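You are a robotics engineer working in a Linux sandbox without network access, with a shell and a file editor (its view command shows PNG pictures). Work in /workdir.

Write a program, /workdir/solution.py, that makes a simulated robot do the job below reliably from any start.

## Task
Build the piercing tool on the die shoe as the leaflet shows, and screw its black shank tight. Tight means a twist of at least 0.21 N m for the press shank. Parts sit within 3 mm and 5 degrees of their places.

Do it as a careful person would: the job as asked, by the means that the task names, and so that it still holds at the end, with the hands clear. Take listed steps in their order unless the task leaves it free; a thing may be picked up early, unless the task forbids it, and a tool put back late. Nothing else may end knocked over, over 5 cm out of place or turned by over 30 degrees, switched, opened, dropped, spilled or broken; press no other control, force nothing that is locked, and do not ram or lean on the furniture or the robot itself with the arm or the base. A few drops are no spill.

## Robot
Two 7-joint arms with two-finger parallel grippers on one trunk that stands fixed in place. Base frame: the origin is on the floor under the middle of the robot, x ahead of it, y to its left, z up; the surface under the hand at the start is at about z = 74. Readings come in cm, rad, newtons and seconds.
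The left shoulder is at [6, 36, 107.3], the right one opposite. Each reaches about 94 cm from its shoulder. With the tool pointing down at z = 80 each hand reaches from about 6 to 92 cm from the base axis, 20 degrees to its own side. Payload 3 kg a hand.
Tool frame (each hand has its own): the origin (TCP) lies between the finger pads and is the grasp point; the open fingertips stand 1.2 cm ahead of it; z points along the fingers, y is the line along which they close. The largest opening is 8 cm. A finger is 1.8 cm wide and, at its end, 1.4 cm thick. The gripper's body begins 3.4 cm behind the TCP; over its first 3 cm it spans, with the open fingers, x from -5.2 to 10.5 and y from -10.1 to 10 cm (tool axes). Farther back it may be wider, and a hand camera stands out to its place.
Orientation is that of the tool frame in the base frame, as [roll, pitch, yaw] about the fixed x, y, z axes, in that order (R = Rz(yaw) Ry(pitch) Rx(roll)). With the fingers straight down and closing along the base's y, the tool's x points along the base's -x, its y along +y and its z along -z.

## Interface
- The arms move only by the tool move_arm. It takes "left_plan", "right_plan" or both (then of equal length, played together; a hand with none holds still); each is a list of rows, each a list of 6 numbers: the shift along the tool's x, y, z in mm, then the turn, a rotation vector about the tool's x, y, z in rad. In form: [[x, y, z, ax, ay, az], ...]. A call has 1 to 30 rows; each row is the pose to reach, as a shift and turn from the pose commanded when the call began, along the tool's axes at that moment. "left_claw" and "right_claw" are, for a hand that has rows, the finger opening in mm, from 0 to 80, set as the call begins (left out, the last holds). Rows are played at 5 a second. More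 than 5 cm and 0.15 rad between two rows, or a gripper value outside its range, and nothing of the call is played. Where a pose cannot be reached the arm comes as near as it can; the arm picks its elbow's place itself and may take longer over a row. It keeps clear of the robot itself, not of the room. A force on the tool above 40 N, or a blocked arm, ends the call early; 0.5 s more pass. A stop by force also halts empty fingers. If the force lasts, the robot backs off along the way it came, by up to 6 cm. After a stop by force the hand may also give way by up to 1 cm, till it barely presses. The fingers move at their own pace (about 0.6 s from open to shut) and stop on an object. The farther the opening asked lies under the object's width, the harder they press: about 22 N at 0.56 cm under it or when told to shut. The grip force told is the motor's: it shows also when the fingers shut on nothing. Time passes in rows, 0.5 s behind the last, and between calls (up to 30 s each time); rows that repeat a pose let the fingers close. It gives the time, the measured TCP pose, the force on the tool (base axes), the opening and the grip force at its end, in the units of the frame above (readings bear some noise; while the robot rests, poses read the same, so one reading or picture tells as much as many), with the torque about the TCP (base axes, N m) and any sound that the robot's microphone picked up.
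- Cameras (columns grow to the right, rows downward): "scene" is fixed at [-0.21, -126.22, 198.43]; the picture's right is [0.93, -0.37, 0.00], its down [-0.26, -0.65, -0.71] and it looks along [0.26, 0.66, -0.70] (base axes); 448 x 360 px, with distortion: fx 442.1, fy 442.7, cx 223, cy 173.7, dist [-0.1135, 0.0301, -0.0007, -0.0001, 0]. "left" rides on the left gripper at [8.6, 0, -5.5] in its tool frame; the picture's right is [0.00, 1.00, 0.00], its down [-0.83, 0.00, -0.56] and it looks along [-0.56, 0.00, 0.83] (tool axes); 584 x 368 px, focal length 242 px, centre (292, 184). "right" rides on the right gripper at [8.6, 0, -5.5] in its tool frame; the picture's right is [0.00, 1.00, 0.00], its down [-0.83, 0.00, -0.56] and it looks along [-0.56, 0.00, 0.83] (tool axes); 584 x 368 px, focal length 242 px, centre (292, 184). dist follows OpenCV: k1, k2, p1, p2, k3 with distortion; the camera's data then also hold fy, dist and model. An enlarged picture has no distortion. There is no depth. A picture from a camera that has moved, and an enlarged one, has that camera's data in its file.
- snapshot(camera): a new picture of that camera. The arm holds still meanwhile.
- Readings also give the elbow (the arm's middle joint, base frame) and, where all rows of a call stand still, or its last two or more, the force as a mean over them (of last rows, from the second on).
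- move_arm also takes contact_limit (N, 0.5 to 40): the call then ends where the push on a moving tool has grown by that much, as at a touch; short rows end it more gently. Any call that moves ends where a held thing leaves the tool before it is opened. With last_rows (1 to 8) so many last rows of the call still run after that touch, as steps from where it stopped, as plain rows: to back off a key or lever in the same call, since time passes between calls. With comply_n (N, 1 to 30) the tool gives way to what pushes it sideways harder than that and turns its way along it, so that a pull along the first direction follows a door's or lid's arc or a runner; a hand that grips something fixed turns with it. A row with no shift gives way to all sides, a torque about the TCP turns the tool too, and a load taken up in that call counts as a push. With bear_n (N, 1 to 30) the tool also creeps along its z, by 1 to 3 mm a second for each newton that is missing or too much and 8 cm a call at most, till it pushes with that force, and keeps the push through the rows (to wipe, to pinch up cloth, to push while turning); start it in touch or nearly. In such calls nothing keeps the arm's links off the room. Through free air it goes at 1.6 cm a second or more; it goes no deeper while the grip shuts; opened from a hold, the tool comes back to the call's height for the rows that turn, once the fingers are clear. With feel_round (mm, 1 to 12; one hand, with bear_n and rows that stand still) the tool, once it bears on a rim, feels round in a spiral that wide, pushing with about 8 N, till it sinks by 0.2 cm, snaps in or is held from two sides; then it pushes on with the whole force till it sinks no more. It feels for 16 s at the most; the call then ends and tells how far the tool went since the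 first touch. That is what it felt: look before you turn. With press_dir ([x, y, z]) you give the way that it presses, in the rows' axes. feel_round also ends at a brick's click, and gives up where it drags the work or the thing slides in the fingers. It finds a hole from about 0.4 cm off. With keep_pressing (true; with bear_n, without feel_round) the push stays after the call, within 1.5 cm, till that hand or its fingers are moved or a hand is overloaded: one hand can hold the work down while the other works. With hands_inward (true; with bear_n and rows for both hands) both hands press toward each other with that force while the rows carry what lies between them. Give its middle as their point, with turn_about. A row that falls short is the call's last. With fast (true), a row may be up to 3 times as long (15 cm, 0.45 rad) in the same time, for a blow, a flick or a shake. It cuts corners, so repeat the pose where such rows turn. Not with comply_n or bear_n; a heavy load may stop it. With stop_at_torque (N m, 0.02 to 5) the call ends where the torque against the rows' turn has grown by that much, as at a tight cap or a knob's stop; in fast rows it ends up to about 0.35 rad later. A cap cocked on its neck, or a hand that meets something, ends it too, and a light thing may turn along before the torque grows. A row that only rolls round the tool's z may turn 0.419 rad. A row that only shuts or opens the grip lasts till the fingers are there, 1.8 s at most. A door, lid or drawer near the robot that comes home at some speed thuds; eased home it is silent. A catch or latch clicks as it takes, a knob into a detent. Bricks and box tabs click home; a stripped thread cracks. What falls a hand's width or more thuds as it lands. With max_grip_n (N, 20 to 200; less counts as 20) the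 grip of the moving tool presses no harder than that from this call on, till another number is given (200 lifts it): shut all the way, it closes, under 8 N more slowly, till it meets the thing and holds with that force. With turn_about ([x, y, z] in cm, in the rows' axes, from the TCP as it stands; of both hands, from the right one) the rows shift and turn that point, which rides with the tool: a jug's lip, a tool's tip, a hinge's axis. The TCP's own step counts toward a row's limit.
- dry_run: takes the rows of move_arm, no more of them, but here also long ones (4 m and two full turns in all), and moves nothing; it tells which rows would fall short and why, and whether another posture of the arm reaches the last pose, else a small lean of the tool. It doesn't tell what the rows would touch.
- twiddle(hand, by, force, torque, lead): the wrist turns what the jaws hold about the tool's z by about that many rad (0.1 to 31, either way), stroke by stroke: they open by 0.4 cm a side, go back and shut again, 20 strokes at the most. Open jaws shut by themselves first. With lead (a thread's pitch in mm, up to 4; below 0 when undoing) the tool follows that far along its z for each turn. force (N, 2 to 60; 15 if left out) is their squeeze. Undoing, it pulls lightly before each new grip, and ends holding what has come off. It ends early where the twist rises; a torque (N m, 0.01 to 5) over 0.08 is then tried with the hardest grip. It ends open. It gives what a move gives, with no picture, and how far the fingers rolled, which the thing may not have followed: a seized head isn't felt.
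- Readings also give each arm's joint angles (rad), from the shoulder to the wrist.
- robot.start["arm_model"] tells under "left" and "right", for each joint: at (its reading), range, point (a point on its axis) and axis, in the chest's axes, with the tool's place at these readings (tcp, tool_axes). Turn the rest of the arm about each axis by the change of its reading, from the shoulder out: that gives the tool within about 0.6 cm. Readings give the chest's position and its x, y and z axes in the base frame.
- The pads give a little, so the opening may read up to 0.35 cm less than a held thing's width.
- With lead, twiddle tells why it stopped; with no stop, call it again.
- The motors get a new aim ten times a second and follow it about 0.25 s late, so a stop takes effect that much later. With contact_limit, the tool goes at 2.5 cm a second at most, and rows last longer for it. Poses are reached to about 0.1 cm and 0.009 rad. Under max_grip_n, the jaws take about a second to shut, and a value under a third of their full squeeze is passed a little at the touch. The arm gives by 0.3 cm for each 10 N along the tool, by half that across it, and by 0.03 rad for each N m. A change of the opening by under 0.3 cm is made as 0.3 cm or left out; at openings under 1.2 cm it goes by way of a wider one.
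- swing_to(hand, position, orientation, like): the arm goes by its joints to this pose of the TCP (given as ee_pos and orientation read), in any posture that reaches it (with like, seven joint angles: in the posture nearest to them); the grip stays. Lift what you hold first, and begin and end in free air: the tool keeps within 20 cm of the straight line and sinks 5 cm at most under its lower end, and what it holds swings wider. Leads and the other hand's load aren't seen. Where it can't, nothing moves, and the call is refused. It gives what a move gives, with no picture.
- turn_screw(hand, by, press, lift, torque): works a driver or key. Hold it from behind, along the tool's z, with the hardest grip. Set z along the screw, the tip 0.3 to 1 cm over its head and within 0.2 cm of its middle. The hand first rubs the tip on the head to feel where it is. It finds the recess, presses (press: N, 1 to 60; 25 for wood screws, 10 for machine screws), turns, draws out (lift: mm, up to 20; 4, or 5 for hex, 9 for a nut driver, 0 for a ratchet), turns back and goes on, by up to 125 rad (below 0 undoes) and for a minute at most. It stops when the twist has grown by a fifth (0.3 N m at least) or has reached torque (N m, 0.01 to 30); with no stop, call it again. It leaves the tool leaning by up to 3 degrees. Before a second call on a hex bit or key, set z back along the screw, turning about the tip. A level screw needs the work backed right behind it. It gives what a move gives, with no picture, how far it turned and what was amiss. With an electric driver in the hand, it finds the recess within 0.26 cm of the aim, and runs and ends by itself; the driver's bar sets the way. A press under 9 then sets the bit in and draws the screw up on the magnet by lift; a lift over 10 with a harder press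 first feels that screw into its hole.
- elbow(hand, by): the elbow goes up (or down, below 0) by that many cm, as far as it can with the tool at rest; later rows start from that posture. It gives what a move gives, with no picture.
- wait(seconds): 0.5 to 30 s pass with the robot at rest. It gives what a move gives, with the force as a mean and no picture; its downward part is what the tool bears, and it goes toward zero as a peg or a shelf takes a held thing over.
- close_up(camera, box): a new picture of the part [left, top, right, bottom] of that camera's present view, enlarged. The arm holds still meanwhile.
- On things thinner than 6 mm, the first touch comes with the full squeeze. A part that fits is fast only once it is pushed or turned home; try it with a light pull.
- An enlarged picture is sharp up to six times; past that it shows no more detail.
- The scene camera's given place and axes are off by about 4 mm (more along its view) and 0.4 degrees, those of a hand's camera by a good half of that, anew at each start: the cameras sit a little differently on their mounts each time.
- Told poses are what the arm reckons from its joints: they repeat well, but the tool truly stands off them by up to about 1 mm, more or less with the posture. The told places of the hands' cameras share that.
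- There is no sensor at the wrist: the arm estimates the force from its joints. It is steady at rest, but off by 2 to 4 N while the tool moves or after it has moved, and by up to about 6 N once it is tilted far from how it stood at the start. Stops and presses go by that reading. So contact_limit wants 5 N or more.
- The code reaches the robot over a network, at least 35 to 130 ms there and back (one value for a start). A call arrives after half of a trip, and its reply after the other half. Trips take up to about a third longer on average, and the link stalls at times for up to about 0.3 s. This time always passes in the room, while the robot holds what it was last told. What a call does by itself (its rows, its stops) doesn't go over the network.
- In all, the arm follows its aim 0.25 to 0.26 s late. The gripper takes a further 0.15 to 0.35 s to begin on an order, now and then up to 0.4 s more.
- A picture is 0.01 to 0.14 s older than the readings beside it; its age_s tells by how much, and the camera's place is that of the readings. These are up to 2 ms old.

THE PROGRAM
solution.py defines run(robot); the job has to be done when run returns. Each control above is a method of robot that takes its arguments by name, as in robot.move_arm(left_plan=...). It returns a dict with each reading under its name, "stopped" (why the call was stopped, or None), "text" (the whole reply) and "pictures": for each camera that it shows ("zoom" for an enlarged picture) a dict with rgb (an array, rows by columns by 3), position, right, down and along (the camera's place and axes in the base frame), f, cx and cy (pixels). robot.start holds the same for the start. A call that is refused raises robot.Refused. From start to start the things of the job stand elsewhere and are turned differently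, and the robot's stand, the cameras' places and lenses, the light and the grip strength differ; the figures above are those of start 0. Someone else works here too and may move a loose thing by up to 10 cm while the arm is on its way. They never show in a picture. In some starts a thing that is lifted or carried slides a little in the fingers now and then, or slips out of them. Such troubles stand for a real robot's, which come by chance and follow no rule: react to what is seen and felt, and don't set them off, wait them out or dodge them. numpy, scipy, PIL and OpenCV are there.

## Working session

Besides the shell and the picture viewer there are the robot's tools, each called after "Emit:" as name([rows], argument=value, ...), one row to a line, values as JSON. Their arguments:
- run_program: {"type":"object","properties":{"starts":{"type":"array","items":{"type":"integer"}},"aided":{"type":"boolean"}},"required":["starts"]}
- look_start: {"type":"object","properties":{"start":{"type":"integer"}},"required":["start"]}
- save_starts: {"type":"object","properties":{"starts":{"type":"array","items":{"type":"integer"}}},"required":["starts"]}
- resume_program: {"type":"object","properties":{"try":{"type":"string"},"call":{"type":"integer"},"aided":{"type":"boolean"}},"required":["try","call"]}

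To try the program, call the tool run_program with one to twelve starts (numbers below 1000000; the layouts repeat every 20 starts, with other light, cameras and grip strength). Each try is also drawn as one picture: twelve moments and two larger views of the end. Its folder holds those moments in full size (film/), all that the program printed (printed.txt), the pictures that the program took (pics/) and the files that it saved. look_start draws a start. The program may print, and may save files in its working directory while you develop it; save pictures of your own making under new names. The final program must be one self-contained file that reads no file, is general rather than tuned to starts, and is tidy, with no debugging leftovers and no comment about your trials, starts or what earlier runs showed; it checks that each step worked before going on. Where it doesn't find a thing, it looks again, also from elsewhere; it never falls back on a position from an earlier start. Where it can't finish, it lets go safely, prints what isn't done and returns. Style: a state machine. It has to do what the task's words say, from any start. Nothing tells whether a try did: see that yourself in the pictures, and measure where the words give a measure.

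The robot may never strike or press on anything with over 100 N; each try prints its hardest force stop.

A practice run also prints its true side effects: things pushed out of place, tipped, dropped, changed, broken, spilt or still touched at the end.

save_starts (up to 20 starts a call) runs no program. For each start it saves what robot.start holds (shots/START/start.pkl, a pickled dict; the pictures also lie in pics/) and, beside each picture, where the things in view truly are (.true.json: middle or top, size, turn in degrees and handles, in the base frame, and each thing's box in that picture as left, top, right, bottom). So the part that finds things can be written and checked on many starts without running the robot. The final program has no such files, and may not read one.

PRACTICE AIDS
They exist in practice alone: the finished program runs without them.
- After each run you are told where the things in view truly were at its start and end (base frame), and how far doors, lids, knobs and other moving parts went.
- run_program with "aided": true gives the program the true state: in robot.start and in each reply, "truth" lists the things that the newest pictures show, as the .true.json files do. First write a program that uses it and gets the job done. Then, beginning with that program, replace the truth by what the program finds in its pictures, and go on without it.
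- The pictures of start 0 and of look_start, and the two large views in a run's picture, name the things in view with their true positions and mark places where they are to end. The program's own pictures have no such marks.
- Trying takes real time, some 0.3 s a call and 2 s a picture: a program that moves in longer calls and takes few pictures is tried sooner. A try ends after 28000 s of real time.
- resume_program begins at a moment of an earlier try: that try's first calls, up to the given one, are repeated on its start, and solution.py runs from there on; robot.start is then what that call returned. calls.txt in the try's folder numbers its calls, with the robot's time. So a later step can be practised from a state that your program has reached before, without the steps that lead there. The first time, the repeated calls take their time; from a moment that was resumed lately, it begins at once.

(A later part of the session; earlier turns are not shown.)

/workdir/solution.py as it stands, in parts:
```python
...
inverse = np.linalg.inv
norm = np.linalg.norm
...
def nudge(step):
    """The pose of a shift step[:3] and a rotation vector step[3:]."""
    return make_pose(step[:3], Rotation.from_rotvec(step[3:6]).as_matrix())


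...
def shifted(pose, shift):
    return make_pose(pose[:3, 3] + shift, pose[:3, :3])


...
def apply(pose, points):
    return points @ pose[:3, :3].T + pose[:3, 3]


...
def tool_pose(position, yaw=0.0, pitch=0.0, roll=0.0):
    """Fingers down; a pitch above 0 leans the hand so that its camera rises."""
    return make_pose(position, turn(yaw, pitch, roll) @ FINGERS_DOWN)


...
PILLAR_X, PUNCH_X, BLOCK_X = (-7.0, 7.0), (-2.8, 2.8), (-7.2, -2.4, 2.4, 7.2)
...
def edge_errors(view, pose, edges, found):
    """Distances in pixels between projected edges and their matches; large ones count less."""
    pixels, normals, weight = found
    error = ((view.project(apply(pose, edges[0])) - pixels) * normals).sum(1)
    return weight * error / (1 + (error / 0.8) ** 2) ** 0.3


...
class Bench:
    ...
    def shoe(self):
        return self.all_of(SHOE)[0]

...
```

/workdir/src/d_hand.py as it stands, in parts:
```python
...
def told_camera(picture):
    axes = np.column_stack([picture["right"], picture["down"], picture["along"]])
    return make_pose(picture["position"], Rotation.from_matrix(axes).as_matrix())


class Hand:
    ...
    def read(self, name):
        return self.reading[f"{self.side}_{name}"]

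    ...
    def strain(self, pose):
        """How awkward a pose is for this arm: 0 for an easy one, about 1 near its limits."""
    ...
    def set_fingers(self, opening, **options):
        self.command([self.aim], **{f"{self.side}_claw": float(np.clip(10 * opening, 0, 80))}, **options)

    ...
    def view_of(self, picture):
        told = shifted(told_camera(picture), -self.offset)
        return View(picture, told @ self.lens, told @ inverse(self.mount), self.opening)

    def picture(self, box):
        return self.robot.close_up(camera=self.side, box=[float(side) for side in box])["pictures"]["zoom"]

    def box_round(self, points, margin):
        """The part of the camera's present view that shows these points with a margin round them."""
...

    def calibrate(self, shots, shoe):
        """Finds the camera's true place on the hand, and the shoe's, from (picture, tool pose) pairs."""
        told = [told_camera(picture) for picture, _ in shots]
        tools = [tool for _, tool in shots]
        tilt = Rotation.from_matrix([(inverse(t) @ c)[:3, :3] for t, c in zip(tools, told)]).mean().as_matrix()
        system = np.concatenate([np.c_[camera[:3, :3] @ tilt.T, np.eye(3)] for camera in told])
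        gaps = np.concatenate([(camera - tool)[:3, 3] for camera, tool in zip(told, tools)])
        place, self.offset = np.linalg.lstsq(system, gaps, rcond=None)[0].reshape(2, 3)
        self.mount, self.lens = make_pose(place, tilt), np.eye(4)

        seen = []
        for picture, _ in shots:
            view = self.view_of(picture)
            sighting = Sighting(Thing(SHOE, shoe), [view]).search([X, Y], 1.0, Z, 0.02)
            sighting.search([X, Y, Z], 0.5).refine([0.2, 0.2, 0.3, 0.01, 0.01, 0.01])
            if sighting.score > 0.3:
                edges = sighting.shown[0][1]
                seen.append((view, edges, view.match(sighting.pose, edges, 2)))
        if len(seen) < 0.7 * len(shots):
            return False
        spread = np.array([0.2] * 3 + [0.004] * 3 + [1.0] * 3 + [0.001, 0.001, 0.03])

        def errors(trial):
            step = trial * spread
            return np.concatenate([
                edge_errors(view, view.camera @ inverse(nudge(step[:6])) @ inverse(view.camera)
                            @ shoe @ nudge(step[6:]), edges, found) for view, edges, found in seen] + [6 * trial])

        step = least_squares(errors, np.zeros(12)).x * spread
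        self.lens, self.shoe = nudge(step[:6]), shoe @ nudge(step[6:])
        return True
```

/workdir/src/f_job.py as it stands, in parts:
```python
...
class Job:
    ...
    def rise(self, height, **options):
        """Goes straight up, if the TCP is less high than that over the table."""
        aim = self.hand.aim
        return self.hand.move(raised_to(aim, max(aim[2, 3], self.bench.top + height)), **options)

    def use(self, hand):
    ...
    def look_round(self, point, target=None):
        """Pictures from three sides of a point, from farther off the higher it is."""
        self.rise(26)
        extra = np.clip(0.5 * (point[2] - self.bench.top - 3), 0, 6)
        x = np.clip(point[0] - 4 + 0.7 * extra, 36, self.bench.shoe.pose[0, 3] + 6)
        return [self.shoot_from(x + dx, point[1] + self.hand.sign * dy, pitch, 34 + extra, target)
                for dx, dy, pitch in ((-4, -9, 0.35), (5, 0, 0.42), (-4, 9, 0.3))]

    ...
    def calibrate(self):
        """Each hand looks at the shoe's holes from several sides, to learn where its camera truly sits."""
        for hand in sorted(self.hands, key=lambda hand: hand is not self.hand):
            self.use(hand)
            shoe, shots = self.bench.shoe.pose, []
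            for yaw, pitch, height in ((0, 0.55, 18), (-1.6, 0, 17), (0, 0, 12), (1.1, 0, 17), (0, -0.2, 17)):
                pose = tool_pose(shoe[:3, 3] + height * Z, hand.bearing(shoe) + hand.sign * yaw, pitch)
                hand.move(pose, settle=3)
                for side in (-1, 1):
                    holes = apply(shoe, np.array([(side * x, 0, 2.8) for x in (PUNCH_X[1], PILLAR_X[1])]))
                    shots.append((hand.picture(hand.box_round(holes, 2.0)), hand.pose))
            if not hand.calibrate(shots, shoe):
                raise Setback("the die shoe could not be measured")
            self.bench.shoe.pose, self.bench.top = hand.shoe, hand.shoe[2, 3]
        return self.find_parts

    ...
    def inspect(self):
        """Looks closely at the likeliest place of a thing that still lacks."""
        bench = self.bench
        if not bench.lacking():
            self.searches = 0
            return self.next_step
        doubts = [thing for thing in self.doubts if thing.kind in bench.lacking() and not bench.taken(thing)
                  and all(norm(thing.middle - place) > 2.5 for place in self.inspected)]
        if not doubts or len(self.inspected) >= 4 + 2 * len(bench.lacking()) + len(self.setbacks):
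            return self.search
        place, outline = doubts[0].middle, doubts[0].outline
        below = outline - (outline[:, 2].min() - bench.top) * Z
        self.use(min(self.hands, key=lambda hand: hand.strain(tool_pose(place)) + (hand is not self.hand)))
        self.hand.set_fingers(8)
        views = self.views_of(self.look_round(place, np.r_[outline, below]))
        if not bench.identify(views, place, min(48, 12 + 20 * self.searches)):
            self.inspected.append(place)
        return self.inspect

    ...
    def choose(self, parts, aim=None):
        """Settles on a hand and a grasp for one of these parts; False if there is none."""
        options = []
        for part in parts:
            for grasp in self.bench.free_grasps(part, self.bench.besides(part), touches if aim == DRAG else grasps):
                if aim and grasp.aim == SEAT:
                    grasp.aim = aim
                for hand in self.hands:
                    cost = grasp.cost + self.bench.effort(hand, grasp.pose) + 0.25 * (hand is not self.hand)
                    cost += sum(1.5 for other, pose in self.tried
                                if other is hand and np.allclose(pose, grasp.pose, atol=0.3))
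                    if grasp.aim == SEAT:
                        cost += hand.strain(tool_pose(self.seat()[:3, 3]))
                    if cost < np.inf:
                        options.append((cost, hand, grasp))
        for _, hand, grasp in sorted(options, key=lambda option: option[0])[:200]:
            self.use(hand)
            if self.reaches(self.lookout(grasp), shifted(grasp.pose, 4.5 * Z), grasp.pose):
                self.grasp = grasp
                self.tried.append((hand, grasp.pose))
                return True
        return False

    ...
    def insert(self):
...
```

```bash
cd /workdir && grep -n "out of reach" runs/047_*/log.txt | cut -c1-420; n=$(grep -n "out of reach" runs/047_start107/log.txt | grep -v dry | head -1 | cut -d: -f1); sed -n "$((n-14)),$((n+22))p" runs/047_start107/log.txt | cut -c1-260
```

```text
runs/047_start101/log.txt:38:    #65 111s  l  p[ 58.56 -15.1   99.72] a[ 0.   38.    0.16] F[2.5 1.6 0.6] T[-0.17 -0.15  0.01] o8.0 g0.0 el114 left hand out of reach, approached as far as the arm can: row 2 (row 2: the arm is stretched; short by 3.1 cm and 0.017 rad)
runs/047_start101/log.txt:39:    #66 112s  l  p[ 58.4  -15.   100.61] a[ 0.   37.9   0.16] F[1.7 0.6 1.7] T[ 0.1   0.   -0.19] o8.0 g0.1 el115 left hand out of reach, approached as far as the arm can: row 1 (row 1: the arm is stretched; short by 1.1 cm and 0.0 rad)
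runs/047_start101/log.txt:41:    #68 120s  l  p[62.93 -8.33 99.39] a[-0.   41.2  -0.04] F[1.7 0.6 1.7] T[ 0.05 -0.18 -0.09] o8.0 g0.0 el113 left hand out of reach, approached as far as the arm can: row 19 (row 19: the arm is stretched; short by 1.9 cm and 0.017 rad)
runs/047_start104/log.txt:96:    #130 370s  r  p[38.75 32.62 99.7 ] a[-0.   34.8  -0.16] F[-1.1 -0.9  0.5] T[ 0.04 -0.01 -0.12] o7.99 g0.1 el113 right hand out of reach, approached as far as the arm can: row 25 (row 25: the arm is stretched; short by 0.8 cm and 0.0 rad)
runs/047_start104/log.txt:97:    #131 371s  r  p[ 38.75  32.44 100.69] a[-0.   34.9  -0.06] F[-1.4 -0.9 -0.2] T[ 0.22 -0.19 -0.2 ] o7.99 g0.0 el113 right hand out of reach, approached as far as the arm can: row 1 (row 1: the arm is stretched; short by 1.1 cm and 0.0 rad)
runs/047_start104/log.txt:99:    #133 381s  r  p[ 38.13  33.09 100.39] a[ 0.   33.3   0.26] F[-0.1 -1.5 -0.2] T[ 0.18 -0.04 -0.24] o7.99 g0.0 el114 right hand out of reach, approached as far as the arm can: row 23 (row 23: the arm is stretched; short by 0.4 cm and 0.0 rad)
runs/047_start104/log.txt:100:    #135 382s  r  p[ 39.13  32.38 100.2 ] a[ 0.   33.5   0.04] F[-1.3 -1.  -0.2] T[ 0.22 -0.04 -0.03] o7.99 g0.1 el115 right hand out of reach, approached as far as the arm can: row 1 (row 1: the arm is stretched; short by 2.0 cm and 0.017 rad)
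runs/047_start104/log.txt:101:    #136 382s  r  p[ 39.05  32.32 101.07] a[ 0.   33.5   0.16] F[-0.8 -1.3  0. ] T[ 0.32 -0.02 -0.1 ] o7.99 g0.1 el113 right hand out of reach, approached as far as the arm can: row 1 (row 1: the arm is stretched; short by 2.9 cm and 0.0 rad)
runs/047_start104/log.txt:103:    #138 392s  r  p[46.53 26.36 99.37] a[ 0.   40.7  -0.56] F[ 0.1 -0.4 -0.2] T[ 0.18 -0.12 -0.12] o7.99 g0.0 el114 right hand out of reach, approached as far as the arm can: row 22 (row 22: the arm is stretched; short by 2.1 cm and 0.017 rad)
runs/047_start104/log.txt:182:    #232 617s  r  p[ 38.39  33.18 101.4 ] a[ 0.   29.1   0.06] F[-0.1 -1.5 -0.2] T[ 0.27  0.04 -0.18] o7.99 g0.1 el114 right hand out of reach, approached as far as the arm can: row 23 (row 23: the arm is stretched; short by 1.0 cm and 0.0 rad)
runs/047_start104/log.txt:183:    #233 618s  r  p[ 38.33  33.   102.19] a[ 0.   29.    0.16] F[ 0.5 -0.4 -1.3] T[ 0.22  0.26 -0.25] o7.99 g0.0 el114 right hand out of reach, approached as far as the arm can: row 1 (row 1: the arm is stretched; short by 1.8 cm and 0.0 rad)
runs/047_start104/log.txt:185:    #235 628s  r  p[ 37.79  33.32 101.48] a[ 0.   29.5   0.16] F[-0.4 -0.3 -0.9] T[ 0.02 -0.15 -0.29] o7.99 g0.1 el113 right hand out of reach, approached as far as the arm can: row 23 (row 23: the arm is stretched; short by 0.7 cm and 0.0 rad)
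runs/047_start104/log.txt:186:    #237 630s  r  p[ 37.77  33.38 101.38] a[ 0.   29.3   0.16] F[ 0.5  0.1 -0.2] T[ 0.01  0.08 -0.21] o7.99 g0.1 el112 right hand out of reach, approached as far as the arm can: row 1 (row 1: the arm is stretched; short by 4.1 cm and 0.035 rad)
runs/047_start104/log.txt:187:    #238 631s  r  p[ 37.71  33.23 102.2 ] a[ 0.   29.5  -0.04] F[-0.3  0.1 -0.5] T[-0.02 -0.04 -0.13] o7.99 g0.0 el115 right hand out of reach, approached as far as the arm can: row 1 (row 1: the arm is stretched; short by 1.8 cm and 0.0 rad)
runs/047_start104/log.txt:189:    #240 640s  r  p[ 45.3   27.79 100.76] a[ 0.   36.   -0.16] F[-0.2  0.3 -0.6] T[ 0.   -0.13 -0.07] o7.99 g0.1 el114 right hand out of reach, approached as far as the arm can: row 22 (row 22: the arm is stretched; short by 1.5 cm and 0.0 rad)
runs/047_start104/log.txt:194:    #244 660s  r  p[ 38.5   32.64 102.66] a[-0.   30.4   0.16] F[ 0.9 -0.2 -1. ] T[ 0.06  0.08 -0.11] o7.99 g0.0 el114 right hand out of reach, approached as far as the arm can: row 1 (row 1: the arm is stretched; short by 1.3 cm and 0.0 rad)
runs/047_start104/log.txt:260:    #325 940s  l  p[ 38.36 -32.83  99.86] a[ 0.   34.5   0.16] F[-0.8 -1.6  0.2] T[ 0.26 -0.24 -0.1 ] o7.99 g0.1 el114 left hand out of reach, approached as far as the arm can: row 22 (row 22: the arm is stretched; short by 3.0 cm and 0.0 rad)
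runs/047_start104/log.txt:261:    #326 941s  l  p[ 38.28 -32.68 101.77] a[ 0.   34.   -0.46] F[-0.1 -1.4  0.3] T[ 0.2  -0.16 -0.24] o7.99 g0.2 el114 left hand out of reach, approached as far as the arm can: row 1 (row 1: the arm is stretched; short by 2.1 cm and 0.0 rad)
runs/047_start104/log.txt:263:    #328 951s  l  p[ 38.27 -33.1  100.12] a[ 0.   32.5   0.04] F[ 0.1 -0.5 -0.2] T[ 0.16 -0.09 -0.19] o7.99 g0.1 el113 left hand out of reach, approached as far as the arm can: row 24 (row 24: the arm is stretched; short by 2.9 cm and 0.017 rad)
runs/047_start104/log.txt:264:    #330 952s  l  p[ 38.51 -32.89 100.03] a[ 0.   32.5  -0.16] F[-0.2 -1.3  0.4] T[ 0.1  -0.22 -0.01] o7.99 g0.1 el111 left hand out of reach, approached as far as the arm can: row 1 (row 1: the arm is stretched; short by 2.5 cm and 0.035 rad)
runs/047_start104/log.txt:265:    #331 953s  l  p[ 38.38 -32.69 100.96] a[ 0.   32.5   0.04] F[-0.5 -1.4 -0.2] T[ 0.1  -0.17 -0.24] o7.99 g0.1 el112 left hand out of reach, approached as far as the arm can: row 1 (row 1: the arm is stretched; short by 3.0 cm and 0.0 rad)
runs/047_start104/log.txt:267:    #333 962s  l  p[ 46.3  -26.71  99.77] a[ 0.   39.8   0.36] F[-0.9  0.5 -0.1] T[-0.08 -0.11 -0.09] o7.99 g0.0 el114 left hand out of reach, approached as far as the arm can: row 22 (row 22: the arm is stretched; short by 0.3 cm and 0.0 rad)
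runs/047_start104/log.txt:308:    #384 1106s  r  p[ 38.19  33.25 101.  ] a[ 0.   29.8  -0.06] F[-0.4 -0.7 -1. ] T[ 0.21 -0.07 -0.1 ] o7.99 g0.0 el115 right hand out of reach, approached as far as the arm can: row 24 (row 24: the arm is stretched; short by 2.5 cm and 0.0 rad)
runs/047_start104/log.txt:309:    #385 1107s  r  p[ 38.11  33.03 101.9 ] a[ 0.   29.8  -0.06] F[-0.4 -0.5  0.4] T[ 0.18 -0.1  -0.16] o7.99 g0.1 el115 right hand out of reach, approached as far as the arm can: row 1 (row 1: the arm is stretched; short by 2.1 cm and 0.0 rad)
runs/047_start104/log.txt:311:    #387 1116s  r  p[ 38.    33.17 101.69] a[ 0.   30.    0.16] F[-1.3 -0.3 -1.1] T[ 0.24 -0.18 -0.1 ] o7.99 g0.1 el115 right hand out of reach, approached as far as the arm can: row 24 (row 24: the arm is stretched; short by 2.6 cm and 0.0 rad)
runs/047_start104/log.txt:312:    #389 1117s  r  p[ 38.    33.17 101.68] a[ 0.   30.    0.16] F[-1.3 -0.5 -1.1] T[ 0.25 -0.17 -0.1 ] o7.99 g0.0 el115 right hand out of reach, approached as far as the arm can: row 1 (row 1: the arm is stretched; short by 3.5 cm and 0.035 rad)
runs/047_start104/log.txt:313:    #390 1118s  r  p[ 38.01  33.03 102.33] a[ 0.   30.    0.16] F[-1.3 -0.1 -1.1] T[ 0.1  -0.11 -0.05] o7.99 g0.1 el115 right hand out of reach, approached as far as the arm can: row 1 (row 1: the arm is stretched; short by 1.6 cm and 0.0 rad)
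runs/047_start104/log.txt:315:    #392 1128s  r  p[ 45.93  27.28 100.8 ] a[ 0.   36.8   0.06] F[-0.6 -0.4 -0.2] T[ 0.13  0.08 -0.12] o7.99 g0.1 el114 right hand out of reach, approached as far as the arm can: row 23 (row 23: the arm is stretched; short by 3.6 cm and 0.017 rad)
runs/047_start104/log.txt:322:    #399 1168s  l  p[ 38.32 -32.94 100.12] a[ 0.   33.9  -0.16] F[ 0.5 -0.9  0.3] T[ 0.14 -0.06 -0.16] o7.99 g0.2 el114 left hand out of reach, approached as far as the arm can: row 24 (row 24: the arm is stretched; short by 2.6 cm and 0.017 rad)
runs/047_start104/log.txt:323:    #400 1168s  l  p[ 38.2  -32.8  101.02] a[ 0.   33.9  -0.16] F[-0.2 -0.9  0.2] T[ 0.09 -0.15 -0.25] o7.99 g0.1 el113 left hand out of reach, approached as far as the arm can: row 1 (row 1: the arm is stretched; short by 2.9 cm and 0.0 rad)
runs/047_start104/log.txt:325:    #402 1178s  l  p[ 38.04 -33.01 100.23] a[ 0.   33.7  -0.16] F[-1.  -0.8 -0.2] T[ 0.1  -0.12 -0.08] o7.99 g0.2 el115 left hand out of reach, approached as far as the arm can: row 24 (row 24: the arm is stretched; short by 2.6 cm and 0.017 rad)
runs/047_start104/log.txt:381:    #471 1383s  r  p[ 38.21  33.22 101.88] a[ 0.   28.1   0.16] F[-1.  -0.3 -1.2] T[ 0.03 -0.13  0.13] o7.99 g0.0 el114 right hand out of reach, approached as far as the arm can: row 24 (row 24: the arm is stretched; short by 2.9 cm and 0.0 rad)
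runs/047_start104/log.txt:382:    #472 1384s  r  p[ 38.18  32.98 102.83] a[ 0.   28.3  -0.06] F[-1.  -1.  -1.2] T[ 0.03 -0.1  -0.01] o7.99 g0.1 el115 right hand out of reach, approached as far as the arm can: row 1 (row 1: the arm is stretched; short by 1.1 cm and 0.0 rad)
runs/047_start104/log.txt:384:    #474 1394s  r  p[ 38.44  33.16 101.57] a[-0.01 28.4   0.04] F[ 0.  -1.  -0.9] T[0.15 0.   0.01] o7.99 g0.0 el113 right hand out of reach, approached as far as the arm can: row 24 (row 24: the arm is stretched; short by 2.9 cm and 0.017 rad)
runs/047_start104/log.txt:385:    #476 1395s  r  p[ 38.47  33.12 101.49] a[-0.01 28.4   0.04] F[-0.3 -0.8 -1.1] T[ 0.16  0.   -0.02] o7.99 g0.1 el113 right hand out of reach, approached as far as the arm can: row 1 (row 1: the arm is stretched; short by 4.2 cm and 0.035 rad)
runs/047_start104/log.txt:386:    #477 1395s  r  p[ 38.43  32.88 102.61] a[-0.01 28.4   0.04] F[-0.4 -1.  -1.2] T[ 0.13 -0.1  -0.05] o7.99 g0.0 el114 right hand out of reach, approached as far as the arm can: row 1 (row 1: the arm is stretched; short by 1.3 cm and 0.0 rad)
runs/047_start104/log.txt:388:    #479 1405s  r  p[ 45.35  27.94 101.1 ] a[-0.   34.5  -0.16] F[-0.8 -0.1 -1.3] T[ 0.13 -0.12 -0.1 ] o7.99 g0.0 el114 right hand out of reach, approached as far as the arm can: row 23 (row 23: the arm is stretched; short by 3.3 cm and 0.017 rad)
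runs/047_start104/log.txt:389:    #481 1406s  r  p[ 45.18  28.15 101.07] a[-0.01 34.4   0.06] F[-0.6 -0.8 -1. ] T[ 0.14 -0.14 -0.07] o7.99 g0.1 el113 right hand out of reach, approached as far as the arm can: row 1 (row 1: the arm is stretched; short by 2.8 cm and 0.017 rad)
runs/047_start104/log.txt:390:    #482 1407s  r  p[ 45.05  28.07 101.95] a[-0.01 34.4   0.16] F[-0.5 -0.4 -0.8] T[ 0.16  0.07 -0.05] o7.99 g0.1 el114 right hand out of reach, approached as far as the arm can: row 1 (row 1: the arm is stretched; short by 2.0 cm and 0.0 rad)
runs/047_start104/log.txt:392:    #484 1418s  r  p[ 38.29  33.41 100.26] a[-0.   28.4  -0.56] F[ 0.  -1.4 -1.5] T[ 0.29  0.15 -0.11] o7.99 g0.1 el114 right hand out of reach, approached as far as the arm can: row 24 (row 24: the arm is stretched; short by 1.1 cm and 0.0 rad)
runs/047_start104/log.txt:733:    #840 2205s  r  p[ 38.4   33.19 101.8 ] a[-0.   28.1   0.36] F[ 0.4 -1.2 -0.9] T[0.03 0.01 0.02] o7.99 g0.1 el113 right hand out of reach, approached as far as the arm can: row 24 (row 24: the arm is stretched; short by 2.9 cm and 0.017 rad)
runs/047_start104/log.txt:734:    #841 2206s  r  p[ 38.25  32.99 102.72] a[-0.   28.3  -0.06] F[ 0.5 -1.1 -0.2] T[ 0.24  0.11 -0.06] o7.99 g0.0 el115 right hand out of reach, approached as far as the arm can: row 1 (row 1: the arm is stretched; short by 1.2 cm and 0.0 rad)
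runs/047_start104/log.txt:736:    #843 2215s  r  p[ 37.82  33.48 101.42] a[ 0.   28.3  -0.16] F[ 0.4 -1.6 -0.2] T[ 0.26  0.03 -0.17] o7.99 g0.0 el115 right hand out of reach, approached as far as the arm can: row 24 (row 24: the arm is stretched; short by 2.6 cm and 0.0 rad)
runs/047_start104/log.txt:737:    #845 2216s  r  p[ 37.86  33.47 101.45] a[ 0.   28.3  -0.04] F[ 0.3 -1.6 -0.4] T[ 0.25  0.05 -0.17] o7.99 g0.0 el115 right hand out of reach, approached as far as the arm can: row 1 (row 1: the arm is stretched; short by 4.1 cm and 0.035 rad)
runs/047_start104/log.txt:738:    #846 2217s  r  p[ 37.78  33.36 102.2 ] a[ 0.   28.3  -0.04] F[ 0.6 -1.7 -0.6] T[ 0.26  0.07 -0.24] o7.99 g0.0 el115 right hand out of reach, approached as far as the arm can: row 1 (row 1: the arm is stretched; short by 1.6 cm and 0.0 rad)
runs/047_start104/log.txt:740:    #848 2226s  r  p[ 44.73  28.31 101.14] a[ 0.   34.6  -0.16] F[ 0.3 -1.6 -0.8] T[ 0.16  0.08 -0.18] o7.99 g0.0 el115 right hand out of reach, approached as far as the arm can: row 23 (row 23: the arm is stretched; short by 3.0 cm and 0.017 rad)
runs/047_start104/log.txt:741:    #850 2227s  r  p[ 44.57  28.55 101.04] a[ 0.   34.4  -0.04] F[ 0.3 -0.9 -0.4] T[ 0.11 -0.02 -0.15] o7.99 g0.0 el114 right hand out of reach, approached as far as the arm can: row 1 (row 1: the arm is stretched; short by 3.7 cm and 0.017 rad)
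runs/047_start104/log.txt:742:    #851 2228s  r  p[ 44.44  28.34 101.92] a[ 0.   34.6  -0.16] F[ 0.1 -1.2 -0.3] T[ 0.27  0.15 -0.07] o7.99 g0.0 el115 right hand out of reach, approached as far as the arm can: row 1 (row 1: the arm is stretched; short by 2.0 cm and 0.0 rad)
runs/047_start104/log.txt:744:    #853 2238s  r  p[ 38.61  33.24 100.73] a[-0.   28.6  -0.06] F[ 0.1 -1.4 -0.1] T[ 0.18  0.04 -0.03] o7.99 g0.1 el115 right hand out of reach, approached as far as the arm can: row 24 (row 24: the arm is stretched; short by 1.3 cm and 0.0 rad)
runs/047_start106/log.txt:45:    #72 140s  r  p[60.26 13.88 99.93] a[-0.   34.6   0.16] F[-3.4  0.3  1.4] T[ 0.21 -0.12 -0.08] o7.99 g0.1 el114 right hand out of reach, approached as far as the arm can: row 10 (row 10: the arm is stretched; short by 3.5 cm and 0.0 rad)
runs/047_start106/log.txt:46:    #73 141s  r  p[ 60.16  13.68 100.9 ] a[-0.   34.6   0.16] F[-0.8  1.1  1.8] T[0.02 0.03 0.03] o7.99 g0.1 el115 right hand out of reach, approached as far as the arm can: row 1 (row 1: the arm is stretched; short by 3.1 cm and 0.0 rad)
runs/047_start106/log.txt:48:    #75 150s  r  p[ 59.42  14.97 100.1 ] a[-0.   33.5  -0.56] F[-2.7  1.  -0.1] T[-0.08 -0.08 -0.08] o7.99 g0.1 el113 right hand out of reach, approached as far as the arm can: row 20 (row 20: the arm is stretched; short by 2.6 cm and 0.017 rad)
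runs/047_start106/log.txt:49:    #77 151s  r  p[ 59.61  14.73 100.03] a[-0.   33.5  -0.36] F[-0.9  0.5 -0.4] T[ 0.02  0.08 -0.09] o7.99 g0.0 el113 right hand out of reach, approached as far as the arm can: row 1 (row 1: the arm is stretched; short by 3.5 cm and 0.035 rad)
runs/047_start106/log.txt:50:    #78 152s  r  p[ 59.46  14.57 100.96] a[-0.   33.5  -0.36] F[-0.2 -0.8  2.9] T[ 0.3   0.05 -0.07] o7.99 g0.1 el116 right hand out of reach, approached as far as the arm can: row 1 (row 1: the arm is stretched; short by 3.0 cm and 0.0 rad)
runs/047_start106/log.txt:52:    #80 160s  r  p[ 66.54   2.9  100.21] a[-0.01 38.9  -0.36] F[-2.5  1.5  1.1] T[-0.08  0.    0.03] o7.99 g0.1 el114 right hand out of reach, approached as far as the arm can: row 18 (row 18: the arm is stretched; short by 1.8 cm and 0.017 rad)
runs/047_start106/log.txt:58:    #86 188s  r  p[60.28 13.93 99.92] a[ 0.   34.2   0.16] F[-1.4 -0.7  3.5] T[ 0.22 -0.1  -0.02] o7.99 g0.0 el113 right hand out of reach, approached as far as the arm can: row 5 (row 5: the arm is stretched; short by 3.5 cm and 0.017 rad)
runs/047_start106/log.txt:59:    #87 188s  r  p[ 60.13  13.81 100.99] a[ 0.01 34.    0.56] F[-1.7  1.9  1.2] T[-0.15  0.04 -0.04] o7.99 g0.0 el114 right hand out of reach, approached as far as the arm can: row 1 (row 1: the arm is stretched; short by 3.1 cm and 0.0 rad)
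runs/047_start106/log.txt:61:    #89 197s  r  p[59.71 14.75 99.95] a[-0.   33.3  -0.56] F[-0.7  0.6  0.2] T[0.04 0.07 0.02] o7.99 g0.1 el114 right hand out of reach, approached as far as the arm can: row 20 (row 20: the arm is stretched; short by 2.8 cm and 0.017 rad)
runs/047_start106/log.txt:62:    #91 198s  r  p[59.83 14.47 99.96] a[-0.   33.5  -0.56] F[-1.8 -1.2  1.2] T[ 0.23 -0.1  -0.12] o7.99 g0.0 el115 right hand out of reach, approached as far as the arm can: row 1 (row 1: the arm is stretched; short by 3.4 cm and 0.035 rad)
runs/047_start106/log.txt:63:    #92 199s  r  p[ 59.7   14.31 100.83] a[-0.   33.5  -0.66] F[-1.7  0.4 -2.3] T[ 0.09  0.13 -0.03] o7.99 g0.0 el115 right hand out of reach, approached as far as the arm can: row 1 (row 1: the arm is stretched; short by 3.1 cm and 0.0 rad)
runs/047_start106/log.txt:65:    #94 207s  r  p[66.22  3.49 99.78] a[-0.   39.3  -0.36] F[-1.5 -0.6  2.5] T[ 0.17 -0.06 -0.02] o7.99 g0.0 el114 right hand out of reach, approached as far as the arm can: row 18 (row 18: the arm is stretched; short by 1.4 cm and 0.0 rad)
runs/047_start107/log.txt:375:    #344 546s  l {'contact_limit': 12} p[34.85 36.94 80.94] a[-0.79  0.    0.36] F[ 1.1  0.2 -0.6] T[-0.17  0.25 -0.06] o3.01 g0.1 el139 left hand out of reach, approached as far as the arm can: row 7 (row 7: joint 4 at its end (1 is at the shoulder); short by 0.6 cm and 0.0 rad)
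runs/047_start107/log.txt:395:    #360 564s  l {'contact_limit': 12} p[34.85 36.87 81.02] a[-0.26  0.    0.16] F[-0.5 -0.9 -1.6] T[ 0.04  0.09 -0.14] o3.01 g0.1 el139 left hand out of reach, approached as far as the arm can: row 6 (row 6: joint 4 at its end (1 is at the shoulder); short by 0.7 cm and 0.0 rad)
runs/047_start107/log.txt:417:    #378 580s  l {'contact_limit': 12} p[34.9  36.84 80.97] a[ 0.26 -0.6   0.04] F[0.7 0.8 0. ] T[-0.06  0.23  0.  ] o3.01 g0.0 el139 left hand out of reach, approached as far as the arm can: row 6 (row 6: joint 4 at its end (1 is at the shoulder); short by 0.7 cm and 0.0 rad)
runs/047_start107/log.txt:441:    #398 598s  l {'contact_limit': 12} p[34.85 36.88 80.94] a[ 0.79  0.2  -0.16] F[-0.7 -0.9  0.1] T[ 0.07  0.05 -0.14] o3.01 g0.0 el139 left hand out of reach, approached as far as the arm can: row 6 (row 6: joint 4 at its end (1 is at the shoulder); short by 0.6 cm and 0.0 rad)
runs/047_start108/log.txt:27:    #46 68s  l  p[56.93 -9.53 91.94] a[-0.73 54.8  -0.56] F[ 0.6 -1.2 -0.2] T[ 0.05 -0.05 -0.03] o7.99 g0.1 el111 left hand out of reach, approached as far as the arm can: row 19 (row 19: the arm is stretched; short by 0.4 cm and 0.0 rad)
runs/047_start109/log.txt:27:    #46 70s  l  p[61.53 -3.96 92.15] a[-0.62 54.3   0.76] F[0.4 0.7 2.6] T[-0.19  0.07 -0.04] o8.0 g0.1 el110 left hand out of reach, approached as far as the arm can: row 18 (row 18: the arm is stretched; short by 1.2 cm and 0.017 rad)
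runs/047_start109/log.txt:37:    #63 119s  l  p[ 68.59  -4.35 100.01] a[-0.12 24.6  -0.36] F[-0.7  0.   2.7] T[ 0.02 -0.12 -0.12] o8.0 g0.0 el114 left hand out of reach, approached as far as the arm can: row 6 (row 6: the arm is stretched; short by 0.5 cm and 0.035 rad)
runs/047_start109/log.txt:38:    #64 119s  l  p[ 68.37  -4.34 100.85] a[-0.12 24.6  -0.36] F[-0.6  1.2  1.7] T[-0.17 -0.01 -0.03] o8.0 g0.1 el114 left hand out of reach, approached as far as the arm can: row 1 (row 1: the arm is stretched; short by 3.0 cm and 0.0 rad)
runs/047_start109/log.txt:40:    #66 128s  l  p[ 68.51  -1.34 100.22] a[ 0.   33.2   0.36] F[0.6 0.4 1.9] T[0.13 0.09 0.32] o8.0 g0.0 el116 left hand out of reach, approached as far as the arm can: row 18 (row 18: the arm is stretched; short by 3.4 cm and 0.017 rad)
runs/047_start109/log.txt:41:    #68 129s  l  p[ 68.6   -1.24 100.31] a[ 0.   33.4   0.46] F[0.5 1.4 2.8] T[-0.09  0.03  0.3 ] o8.0 g0.1 el115 left hand out of reach, approached as far as the arm can: row 1 (row 1: the arm is stretched; short by 3.8 cm and 0.035 rad)
runs/047_start109/log.txt:42:    #69 130s  l  p[ 68.49  -1.21 100.77] a[ 0.   33.4   0.46] F[-2.4  1.7  1.6] T[-0.23 -0.22  0.11] o8.0 g0.1 el115 left hand out of reach, approached as far as the arm can: row 1 (row 1: the arm is stretched; short by 3.1 cm and 0.0 rad)
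runs/047_start109/log.txt:44:    #71 138s  l  p[ 73.28  12.06 100.89] a[ 0.   36.3  -0.06] F[-0.5  1.3  2.1] T[ 0.   -0.15  0.08] o8.0 g0.0 el113 left hand out of reach, approached as far as the arm can: row 15 (row 15: the arm is stretched; short by 0.8 cm and 0.0 rad)
runs/047_start109/log.txt:60:    #89 182s  l  p[76.35 34.37 99.58] a[-0.   40.3   0.36] F[0.2 1.9 1.4] T[-0.07 -0.06  0.15] o8.0 g0.0 el114 left hand out of reach, approached as far as the arm can: row 3 (row 3: the arm is stretched; short by 3.2 cm and 0.017 rad)
runs/047_start109/log.txt:61:    #90 183s  l  p[ 76.12  34.43 100.6 ] a[-0.   40.3   0.36] F[0.1 1.9 1.7] T[-0.09 -0.01  0.18] o8.0 g0.0 el115 left hand out of reach, approached as far as the arm can: row 1 (row 1: the arm is stretched; short by 1.1 cm and 0.0 rad)
runs/047_start109/log.txt:63:    #92 190s  l  p[ 76.36  37.92 100.31] a[-0.   39.3  -0.16] F[1.  0.6 2.6] T[0.13 0.04 0.09] o8.0 g0.1 el116 left hand out of reach, approached as far as the arm can: row 12 (row 12: the arm is stretched; short by 2.7 cm and 0.017 rad)
runs/047_start109/log.txt:483:    #445 734s  l  p[ 52.32 -31.65 100.31] a[  0.02 -22.3   -0.16] F[0.5 0.5 2.6] T[-0.16  0.08  0.16] o3.7 g0.1 el115 left hand out of reach, approached as far as the arm can: row 4 (row 4: the arm is stretched; short by 1.3 cm and 0.122 rad)
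runs/047_start109/log.txt:484:    #446 735s  l  p[ 52.16 -31.59 101.53] a[  0.02 -22.3   -0.16] F[-1.3  1.5  1.8] T[-0.31 -0.29  0.08] o3.7 g0.0 el113 left hand out of reach, approached as far as the arm can: row 1 (row 1: the arm is stretched; short by 2.5 cm and 0.0 rad)
runs/047_start109/log.txt:486:    #448 744s  l  p[ 50.05 -24.62 102.05] a[ 0.01 30.5   0.06] F[0.5 0.9 1.9] T[-0.25  0.08  0.16] o3.7 g0.0 el114 left hand out of reach, approached as far as the arm can: row 21 (row 21: the arm is stretched; short by 0.5 cm and 0.0 rad)
runs/047_start109/log.txt:487:    #450 745s  l  p[ 50.02 -24.58 102.02] a[ 0.01 30.7   0.16] F[-0.6  1.3  2.6] T[-0.28 -0.09  0.06] o3.7 g0.1 el114 left hand out of reach, approached as far as the arm can: row 1 (row 1: the arm is stretched; short by 3.6 cm and 0.035 rad)
runs/047_start109/log.txt:488:    #451 746s  l  p[ 49.88 -24.39 102.91] a[ 0.01 30.7   0.36] F[ 2.4 -0.3  2.8] T[ 0.08  0.17 -0.12] o3.7 g0.1 el115 left hand out of reach, approached as far as the arm can: row 1 (row 1: the arm is stretched; short by 1.1 cm and 0.0 rad)
runs/047_start109/log.txt:490:    #453 755s  l  p[ 57.19 -16.45 101.38] a[ 0.01 36.5   0.36] F[-0.6  1.7  1.4] T[-0.16  0.07 -0.03] o3.7 g0.1 el116 left hand out of reach, approached as far as the arm can: row 20 (row 20: the arm is stretched; short by 0.3 cm and 0.0 rad)
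    #333 532s  l {'contact_limit': 12} p[47.07  7.93 85.29] a[-1.31  0.5  -1.06] F[-0.6 -0.1 -0.9] T[ 0.    0.08 -0.13] o1.7 g28.9 el136
    #334 534s  l {'left_claw': 25.0} p[47.05  7.93 85.34] a[-1.32  0.9  -0.56] F[-0.4  0.  -1.1] T[-0.03  0.18 -0.23] o2.5 g0.2 el136
    #335 536s  l  p[47.    7.93 91.54] a[-1.32  0.9  -0.56] F[-1.  -0.5 -1.7] T[-0.04 -0.09 -0.16] o2.5 g0.1 el138
STATE check piercing punch seat #335 real 825 cpu 80
  SEE height_over_seat piercing punch sc 0.76 n [115] at [47.01  7.93 78.65] d [-0.02  0.07  0.12] r [ 0.03  0.28 -0.  ]
STATE next_step piercing punch seat #336 real 826 cpu 81
STATE approach piercing punch seat #337 real 827 cpu 81
    #338 537s  l {'left_claw': 30.0} p[47.    7.92 91.54] a[-1.32  0.9  -0.56] F[-1.  -0.1 -2.1] T[-0.08 -0.08 -0.14] o3.01 g0.1 el138
    #339 542s  l  p[34.95 36.74 89.06] a[-0.79 -0.2   0.56] F[ 0.2 -0.7  0.3] T[-0.07  0.16 -0.17] o3.01 g0.3 el137
  SEE measure piercing punch sc 0.82 n [168] at [34.86 36.92 74.04] d [-0.07  0.22  0.  ] r [ 0.03 -0.03  0.  ]
STATE take piercing punch seat #340 real 832 cpu 81
    #341 543s  l  p[34.87 36.94 84.88] a[-0.79 -0.2  -0.36] F[-1.2 -1.2 -1.3] T[ 0.04  0.06 -0.1 ] o3.01 g0.1 el139
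  SEE measure piercing punch sc 0.81 n [172] at [34.87 36.91 74.03] d [ 0.01 -0.02 -0.  ] r [-0.02  0.03 -0.  ]
    #343 544s  l  p[34.92 36.85 83.35] a[-0.79  0.    0.36] F[-1.2 -1.2 -1.2] T[-0.03 -0.01 -0.24] o3.01 g0.3 el139
    #344 546s  l {'contact_limit': 12} p[34.85 36.94 80.94] a[-0.79  0.    0.36] F[ 1.1  0.2 -0.6] T[-0.17  0.25 -0.06] o3.01 g0.1 el139 left hand out of reach, approached as far as the arm can: row 7 (row 7: joint 4 at its end (1 is at the shoulder); short by
SETBACK the arm was stopped on its way
STATE recover piercing punch seat #344 real 835 cpu 81
    #345 547s  l {'left_claw': 30.099999999999998} p[34.85 36.94 80.94] a[-0.79  0.    0.36] F[ 1.   0.1 -0.6] T[-0.15  0.24 -0.07] o3.01 g0.1 el139
    #346 549s  l  p[ 34.94  36.98 100.  ] a[-0.78  0.3   0.36] F[-0.3 -0.8 -1. ] T[ 0.06  0.09 -0.3 ] o3.01 g0.0 el130
    #347 552s  l  p[ 38.3   27.88 101.91] a[ 0.   35.2   0.16] F[-0.9 -0.2 -1.2] T[-0.12  0.11 -0.16] o3.01 g0.0 el138
    #349 553s  l  p[ 46.67  36.95 101.48] a[ 0.   42.1  -0.56] F[-1.1 -0.5 -1.5] T[-0.14  0.   -0.12] o3.01 g0.1 el139
    #351 555s  l  p[ 38.6   45.96 102.21] a[ 0.   30.2  -0.04] F[ 0.   0.4 -0.5] T[-0.21  0.16 -0.02] o3.01 g0.1 el137
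STATE find_parts  #352 real 843 cpu 81
  STOCK gone new punch[34.8,36.9,77.1] doubts
STATE inspect  #352 real 845 cpu 82
STATE next_step  #352 real 845 cpu 82
STATE approach piercing punch seat #353 real 846 cpu 83
    #354 558s  l {'left_claw': 30.0} p[ 38.62  45.94 102.2 ] a[ 0.   30.2  -0.04] F[ 0.1  0.5 -0.7] T[-0.21  0.16 -0.02] o3.01 g0.0 el137
    #355 560s  l  p[34.82 36.96 89.03] a[-0.26  0.2   0.16] F[-1.  -1.1 -0.3] T[-0.08  0.01  0.02] o3.01 g0.0 el137
  SEE measure piercing punch sc 0.83 n [169] at [34.88 36.88 73.99] d [ 0.04 -0.06  0.01] r [ 0.04 -0.03  0.  ]
STATE take piercing punch seat #356 real 849 cpu 83
    #357 561s  l  p[34.86 36.9  84.8 ] a[-0.26  0.2   0.16] F[-0.5  0.3 -0.9] T[-0.07  0.11 -0.22] o3.01 g0.0 el139
  SEE measure piercing punch sc 0.84 n [173] at [34.88 36.89 74.01] d [0.   0.01 0.02] r [ 0.02 -0.04  0.  ]
    #359 562s  l  p[34.85 36.91 83.26] a[-0.26  0.   -0.06] F[ 1.  -0.4 -0.4] T[-0.03  0.27 -0.14] o3.01 g0.1 el139
    #360 564s  l {'contact_limit': 12} p[34.85 36.87 81.02] a[-0.26  0.    0.16] F[-0.5 -0.9 -1.6] T[ 0.04  0.09 -0.14] o3.01 g0.1 el139 left hand out of reach, approached as far as the arm can: row 6 (row 6: joint 4 at its end (1 is at the shoulder); short by
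SETBACK the arm was stopped on its way
STATE recover piercing punch seat #360 real 852 cpu 83
```

```bash
cd /workdir && rm -rf src_ctx8 && cp -r src src_ctx8 && cat dev/ed.py | head -30 && python3 - <<'EOF'
import sys; sys.path.insert(0, 'dev')
from ed import *
def rep(path, old, new):
    s = open(path).read(); assert s.count(old) == 1, (path, old, s.count(old)); open(path, 'w').write(s.replace(old, new))
D_, F_ = 'src/d_hand.py', 'src/f_job.py'
s = open(D_).read() if 'def calibrate(self, shots' in open(D_).read() else None
print('in d_hand' if s else 'elsewhere')
rep(D_, '''    def calibrate(self, shots, shoe):
        """Finds the camera's true place on the hand, and the shoe's, from (picture, tool pose) pairs."""
        told = [told_camera(picture) for picture, _ in shots]
        tools = [tool for _, tool in shots]
''', '''    def calibrate(self, stations, shoe):
        """Finds the camera's true place on the hand, and the shoe's, from (tool pose, pictures) pairs."""
        shots = [(station, picture) for station, (_, pictures) in enumerate(stations) for picture in pictures]
        told = [told_camera(picture) for _, picture in shots]
        tools = [stations[station][0] for station, _ in shots]
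''')
rep(D_, "        for picture, _ in shots:\n            view = self.view_of(picture)", "        for station, picture in shots:\n            view = self.view_of(picture)")
rep(D_, "seen.append((view, edges, view.match", "seen.append((station, view, edges, view.match")
rep(D_, '''        spread = np.array([0.2] * 3 + [0.004] * 3 + [1.0] * 3 + [0.001, 0.001, 0.03])

        def errors(trial):
            step = trial * spread
            return np.concatenate([
                edge_errors(view, view.camera @ inverse(nudge(step[:6])) @ inverse(view.camera)
                            @ shoe @ nudge(step[6:]), edges, found) for view, edges, found in seen] + [6 * trial])

        step = least_squares(errors, np.zeros(12)).x * spread
        self.lens, self.shoe = nudge(step[:6]), shoe @ nudge(step[6:])
''', '''        # how far off these may be: the camera's pose, the shoe's pose, and the arm's place at each station
        spread = np.array([0.2] * 3 + [0.003] * 3 + [1.0] * 3 + [0.001, 0.001, 0.03] + [0.04] * 3 * len(stations))

        def errors(trial):
            step = trial * spread
            poses = [shifted(shoe @ nudge(step[6:12]), shift) for shift in step[12:].reshape(-1, 3)]
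            return np.concatenate([
                edge_errors(view, view.camera @ inverse(view.camera @ nudge(step[:6])) @ poses[station], edges, found)
                for station, view, edges, found in seen] + [6 * trial])

        step = least_squares(errors, np.zeros_like(spread)).x * spread
        self.lens, self.shoe = nudge(step[:6]), shoe @ nudge(step[6:12])
''')
rep(F_, '''            shoe, shots = self.bench.shoe.pose, []
''', '''            shoe, stations = self.bench.shoe.pose, []
            holes = [apply(shoe, np.array([(x, 0, 2.8) for x in pair])) for pair in zip(PUNCH_X, PILLAR_X)]
''')
rep(F_, '''                for side in (-1, 1):
                    holes = apply(shoe, np.array([(side * x, 0, 2.8) for x in (PUNCH_X[1], PILLAR_X[1])]))
                    shots.append((hand.picture(hand.box_round(holes, 2.0)), hand.pose))
            if not hand.calibrate(shots, shoe):
''', '''                stations.append((hand.pose, [hand.picture(hand.box_round(pair, 2.0)) for pair in holes]))
            if not hand.calibrate(stations, shoe):
''')
rep(F_, '''        """Pictures from three sides of a point, from farther off the higher it is."""
        self.rise(26)
''', '''        """Pictures from three sides of a point, by the hand on its side, from farther off the higher it is."""
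        self.use(max(self.hands, key=lambda hand: hand.sign * point[1] + 8 * (hand is self.hand)))
        self.rise(26)
        self.hand.set_fingers(8)
''')
rep(F_, '''        self.use(min(self.hands, key=lambda hand: hand.strain(tool_pose(place)) + (hand is not self.hand)))
        self.hand.set_fingers(8)
        views =''', '''        views =''')
rep(F_, '''                    cost += sum(1.5 for other, pose in self.tried
                                if other is hand and np.allclose(pose, grasp.pose, atol=0.3))
''', '''                    cost += sum(0.4 + np.allclose(pose, grasp.pose, atol=0.3) for other, pose in self.tried
                                if other is hand and norm((pose - grasp.pose)[:3, 3]) < 0.5)
''')
EOF
./mk.sh; awk 'length > 120' solution.py | head -3 | cut -c1-80; diff -r src src_ctx8 | head -80
```

```text
def sub(f,a,b,n=1):
    f='/workdir/'+f
    s=open(f).read(); assert s.count(a)>=1,(f,a); open(f,'w').write(s.replace(a,b) if n==0 else s.replace(a,b,n))
def between(f,a,b,new):
    f='/workdir/'+f
    s=open(f).read(); i=s.index(a); j=s.index(b,i+1); open(f,'w').write(s[:i]+new+s[j:])
A,B,C,D,E,F=['src/'+n for n in ('a_geometry.py','b_vision.py','c_finder.py','d_hand.py','e_bench.py','f_job.py')]
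in d_hand
2013 solution.py
        s.r = robot; s.start = robot.start; s.Refused = robot.Refused; s.n = 0; 
                extra = [l for l in o['text'].split('\n') if not l.startswith(('
                extra = [l.replace('; the commanded pose now lies on the row\'s 
diff -r src/d_hand.py src_ctx8/d_hand.py
162,166c162,165
<     def calibrate(self, stations, shoe):
<         """Finds the camera's true place on the hand, and the shoe's, from (tool pose, pictures) pairs."""
<         shots = [(station, picture) for station, (_, pictures) in enumerate(stations) for picture in pictures]
<         told = [told_camera(picture) for _, picture in shots]
<         tools = [stations[station][0] for station, _ in shots]
---
>     def calibrate(self, shots, shoe):
>         """Finds the camera's true place on the hand, and the shoe's, from (picture, tool pose) pairs."""
>         told = [told_camera(picture) for picture, _ in shots]
>         tools = [tool for _, tool in shots]
174c173
<         for station, picture in shots:
---
>         for picture, _ in shots:
180c179
<                 seen.append((station, view, edges, view.match(sighting.pose, edges, 2)))
---
>                 seen.append((view, edges, view.match(sighting.pose, edges, 2)))
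183,184c182
<         # how far off these may be: the camera's pose, the shoe's pose, and the arm's place at each station
<         spread = np.array([0.2] * 3 + [0.003] * 3 + [1.0] * 3 + [0.001, 0.001, 0.03] + [0.04] * 3 * len(stations))
---
>         spread = np.array([0.2] * 3 + [0.004] * 3 + [1.0] * 3 + [0.001, 0.001, 0.03])
188d185
<             poses = [shifted(shoe @ nudge(step[6:12]), shift) for shift in step[12:].reshape(-1, 3)]
190,191c187,188
<                 edge_errors(view, view.camera @ inverse(view.camera @ nudge(step[:6])) @ poses[station], edges, found)
<                 for station, view, edges, found in seen] + [6 * trial])
---
>                 edge_errors(view, view.camera @ inverse(nudge(step[:6])) @ inverse(view.camera)
>                             @ shoe @ nudge(step[6:]), edges, found) for view, edges, found in seen] + [6 * trial])
193,194c190,191
<         step = least_squares(errors, np.zeros_like(spread)).x * spread
<         self.lens, self.shoe = nudge(step[:6]), shoe @ nudge(step[6:12])
---
>         step = least_squares(errors, np.zeros(12)).x * spread
>         self.lens, self.shoe = nudge(step[:6]), shoe @ nudge(step[6:])
diff -r src/f_job.py src_ctx8/f_job.py
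124,125c124
<         """Pictures from three sides of a point, by the hand on its side, from farther off the higher it is."""
<         self.use(max(self.hands, key=lambda hand: hand.sign * point[1] + 8 * (hand is self.hand)))
---
>         """Pictures from three sides of a point, from farther off the higher it is."""
127d125
<         self.hand.set_fingers(8)
165,166c163
<             shoe, stations = self.bench.shoe.pose, []
<             holes = [apply(shoe, np.array([(x, 0, 2.8) for x in pair])) for pair in zip(PUNCH_X, PILLAR_X)]
---
>             shoe, shots = self.bench.shoe.pose, []
170,171c167,170
<                 stations.append((hand.pose, [hand.picture(hand.box_round(pair, 2.0)) for pair in holes]))
<             if not hand.calibrate(stations, shoe):
---
>                 for side in (-1, 1):
>                     holes = apply(shoe, np.array([(side * x, 0, 2.8) for x in (PUNCH_X[1], PILLAR_X[1])]))
>                     shots.append((hand.picture(hand.box_round(holes, 2.0)), hand.pose))
>             if not hand.calibrate(shots, shoe):
198a198,199
>         self.use(min(self.hands, key=lambda hand: hand.strain(tool_pose(place)) + (hand is not self.hand)))
>         self.hand.set_fingers(8)
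315,316c316,317
<                     cost += sum(0.4 + np.allclose(pose, grasp.pose, atol=0.3) for other, pose in self.tried
<                                 if other is hand and norm((pose - grasp.pose)[:3, 3]) < 0.5)
---
>                     cost += sum(1.5 for other, pose in self.tried
>                                 if other is hand and np.allclose(pose, grasp.pose, atol=0.3))
```

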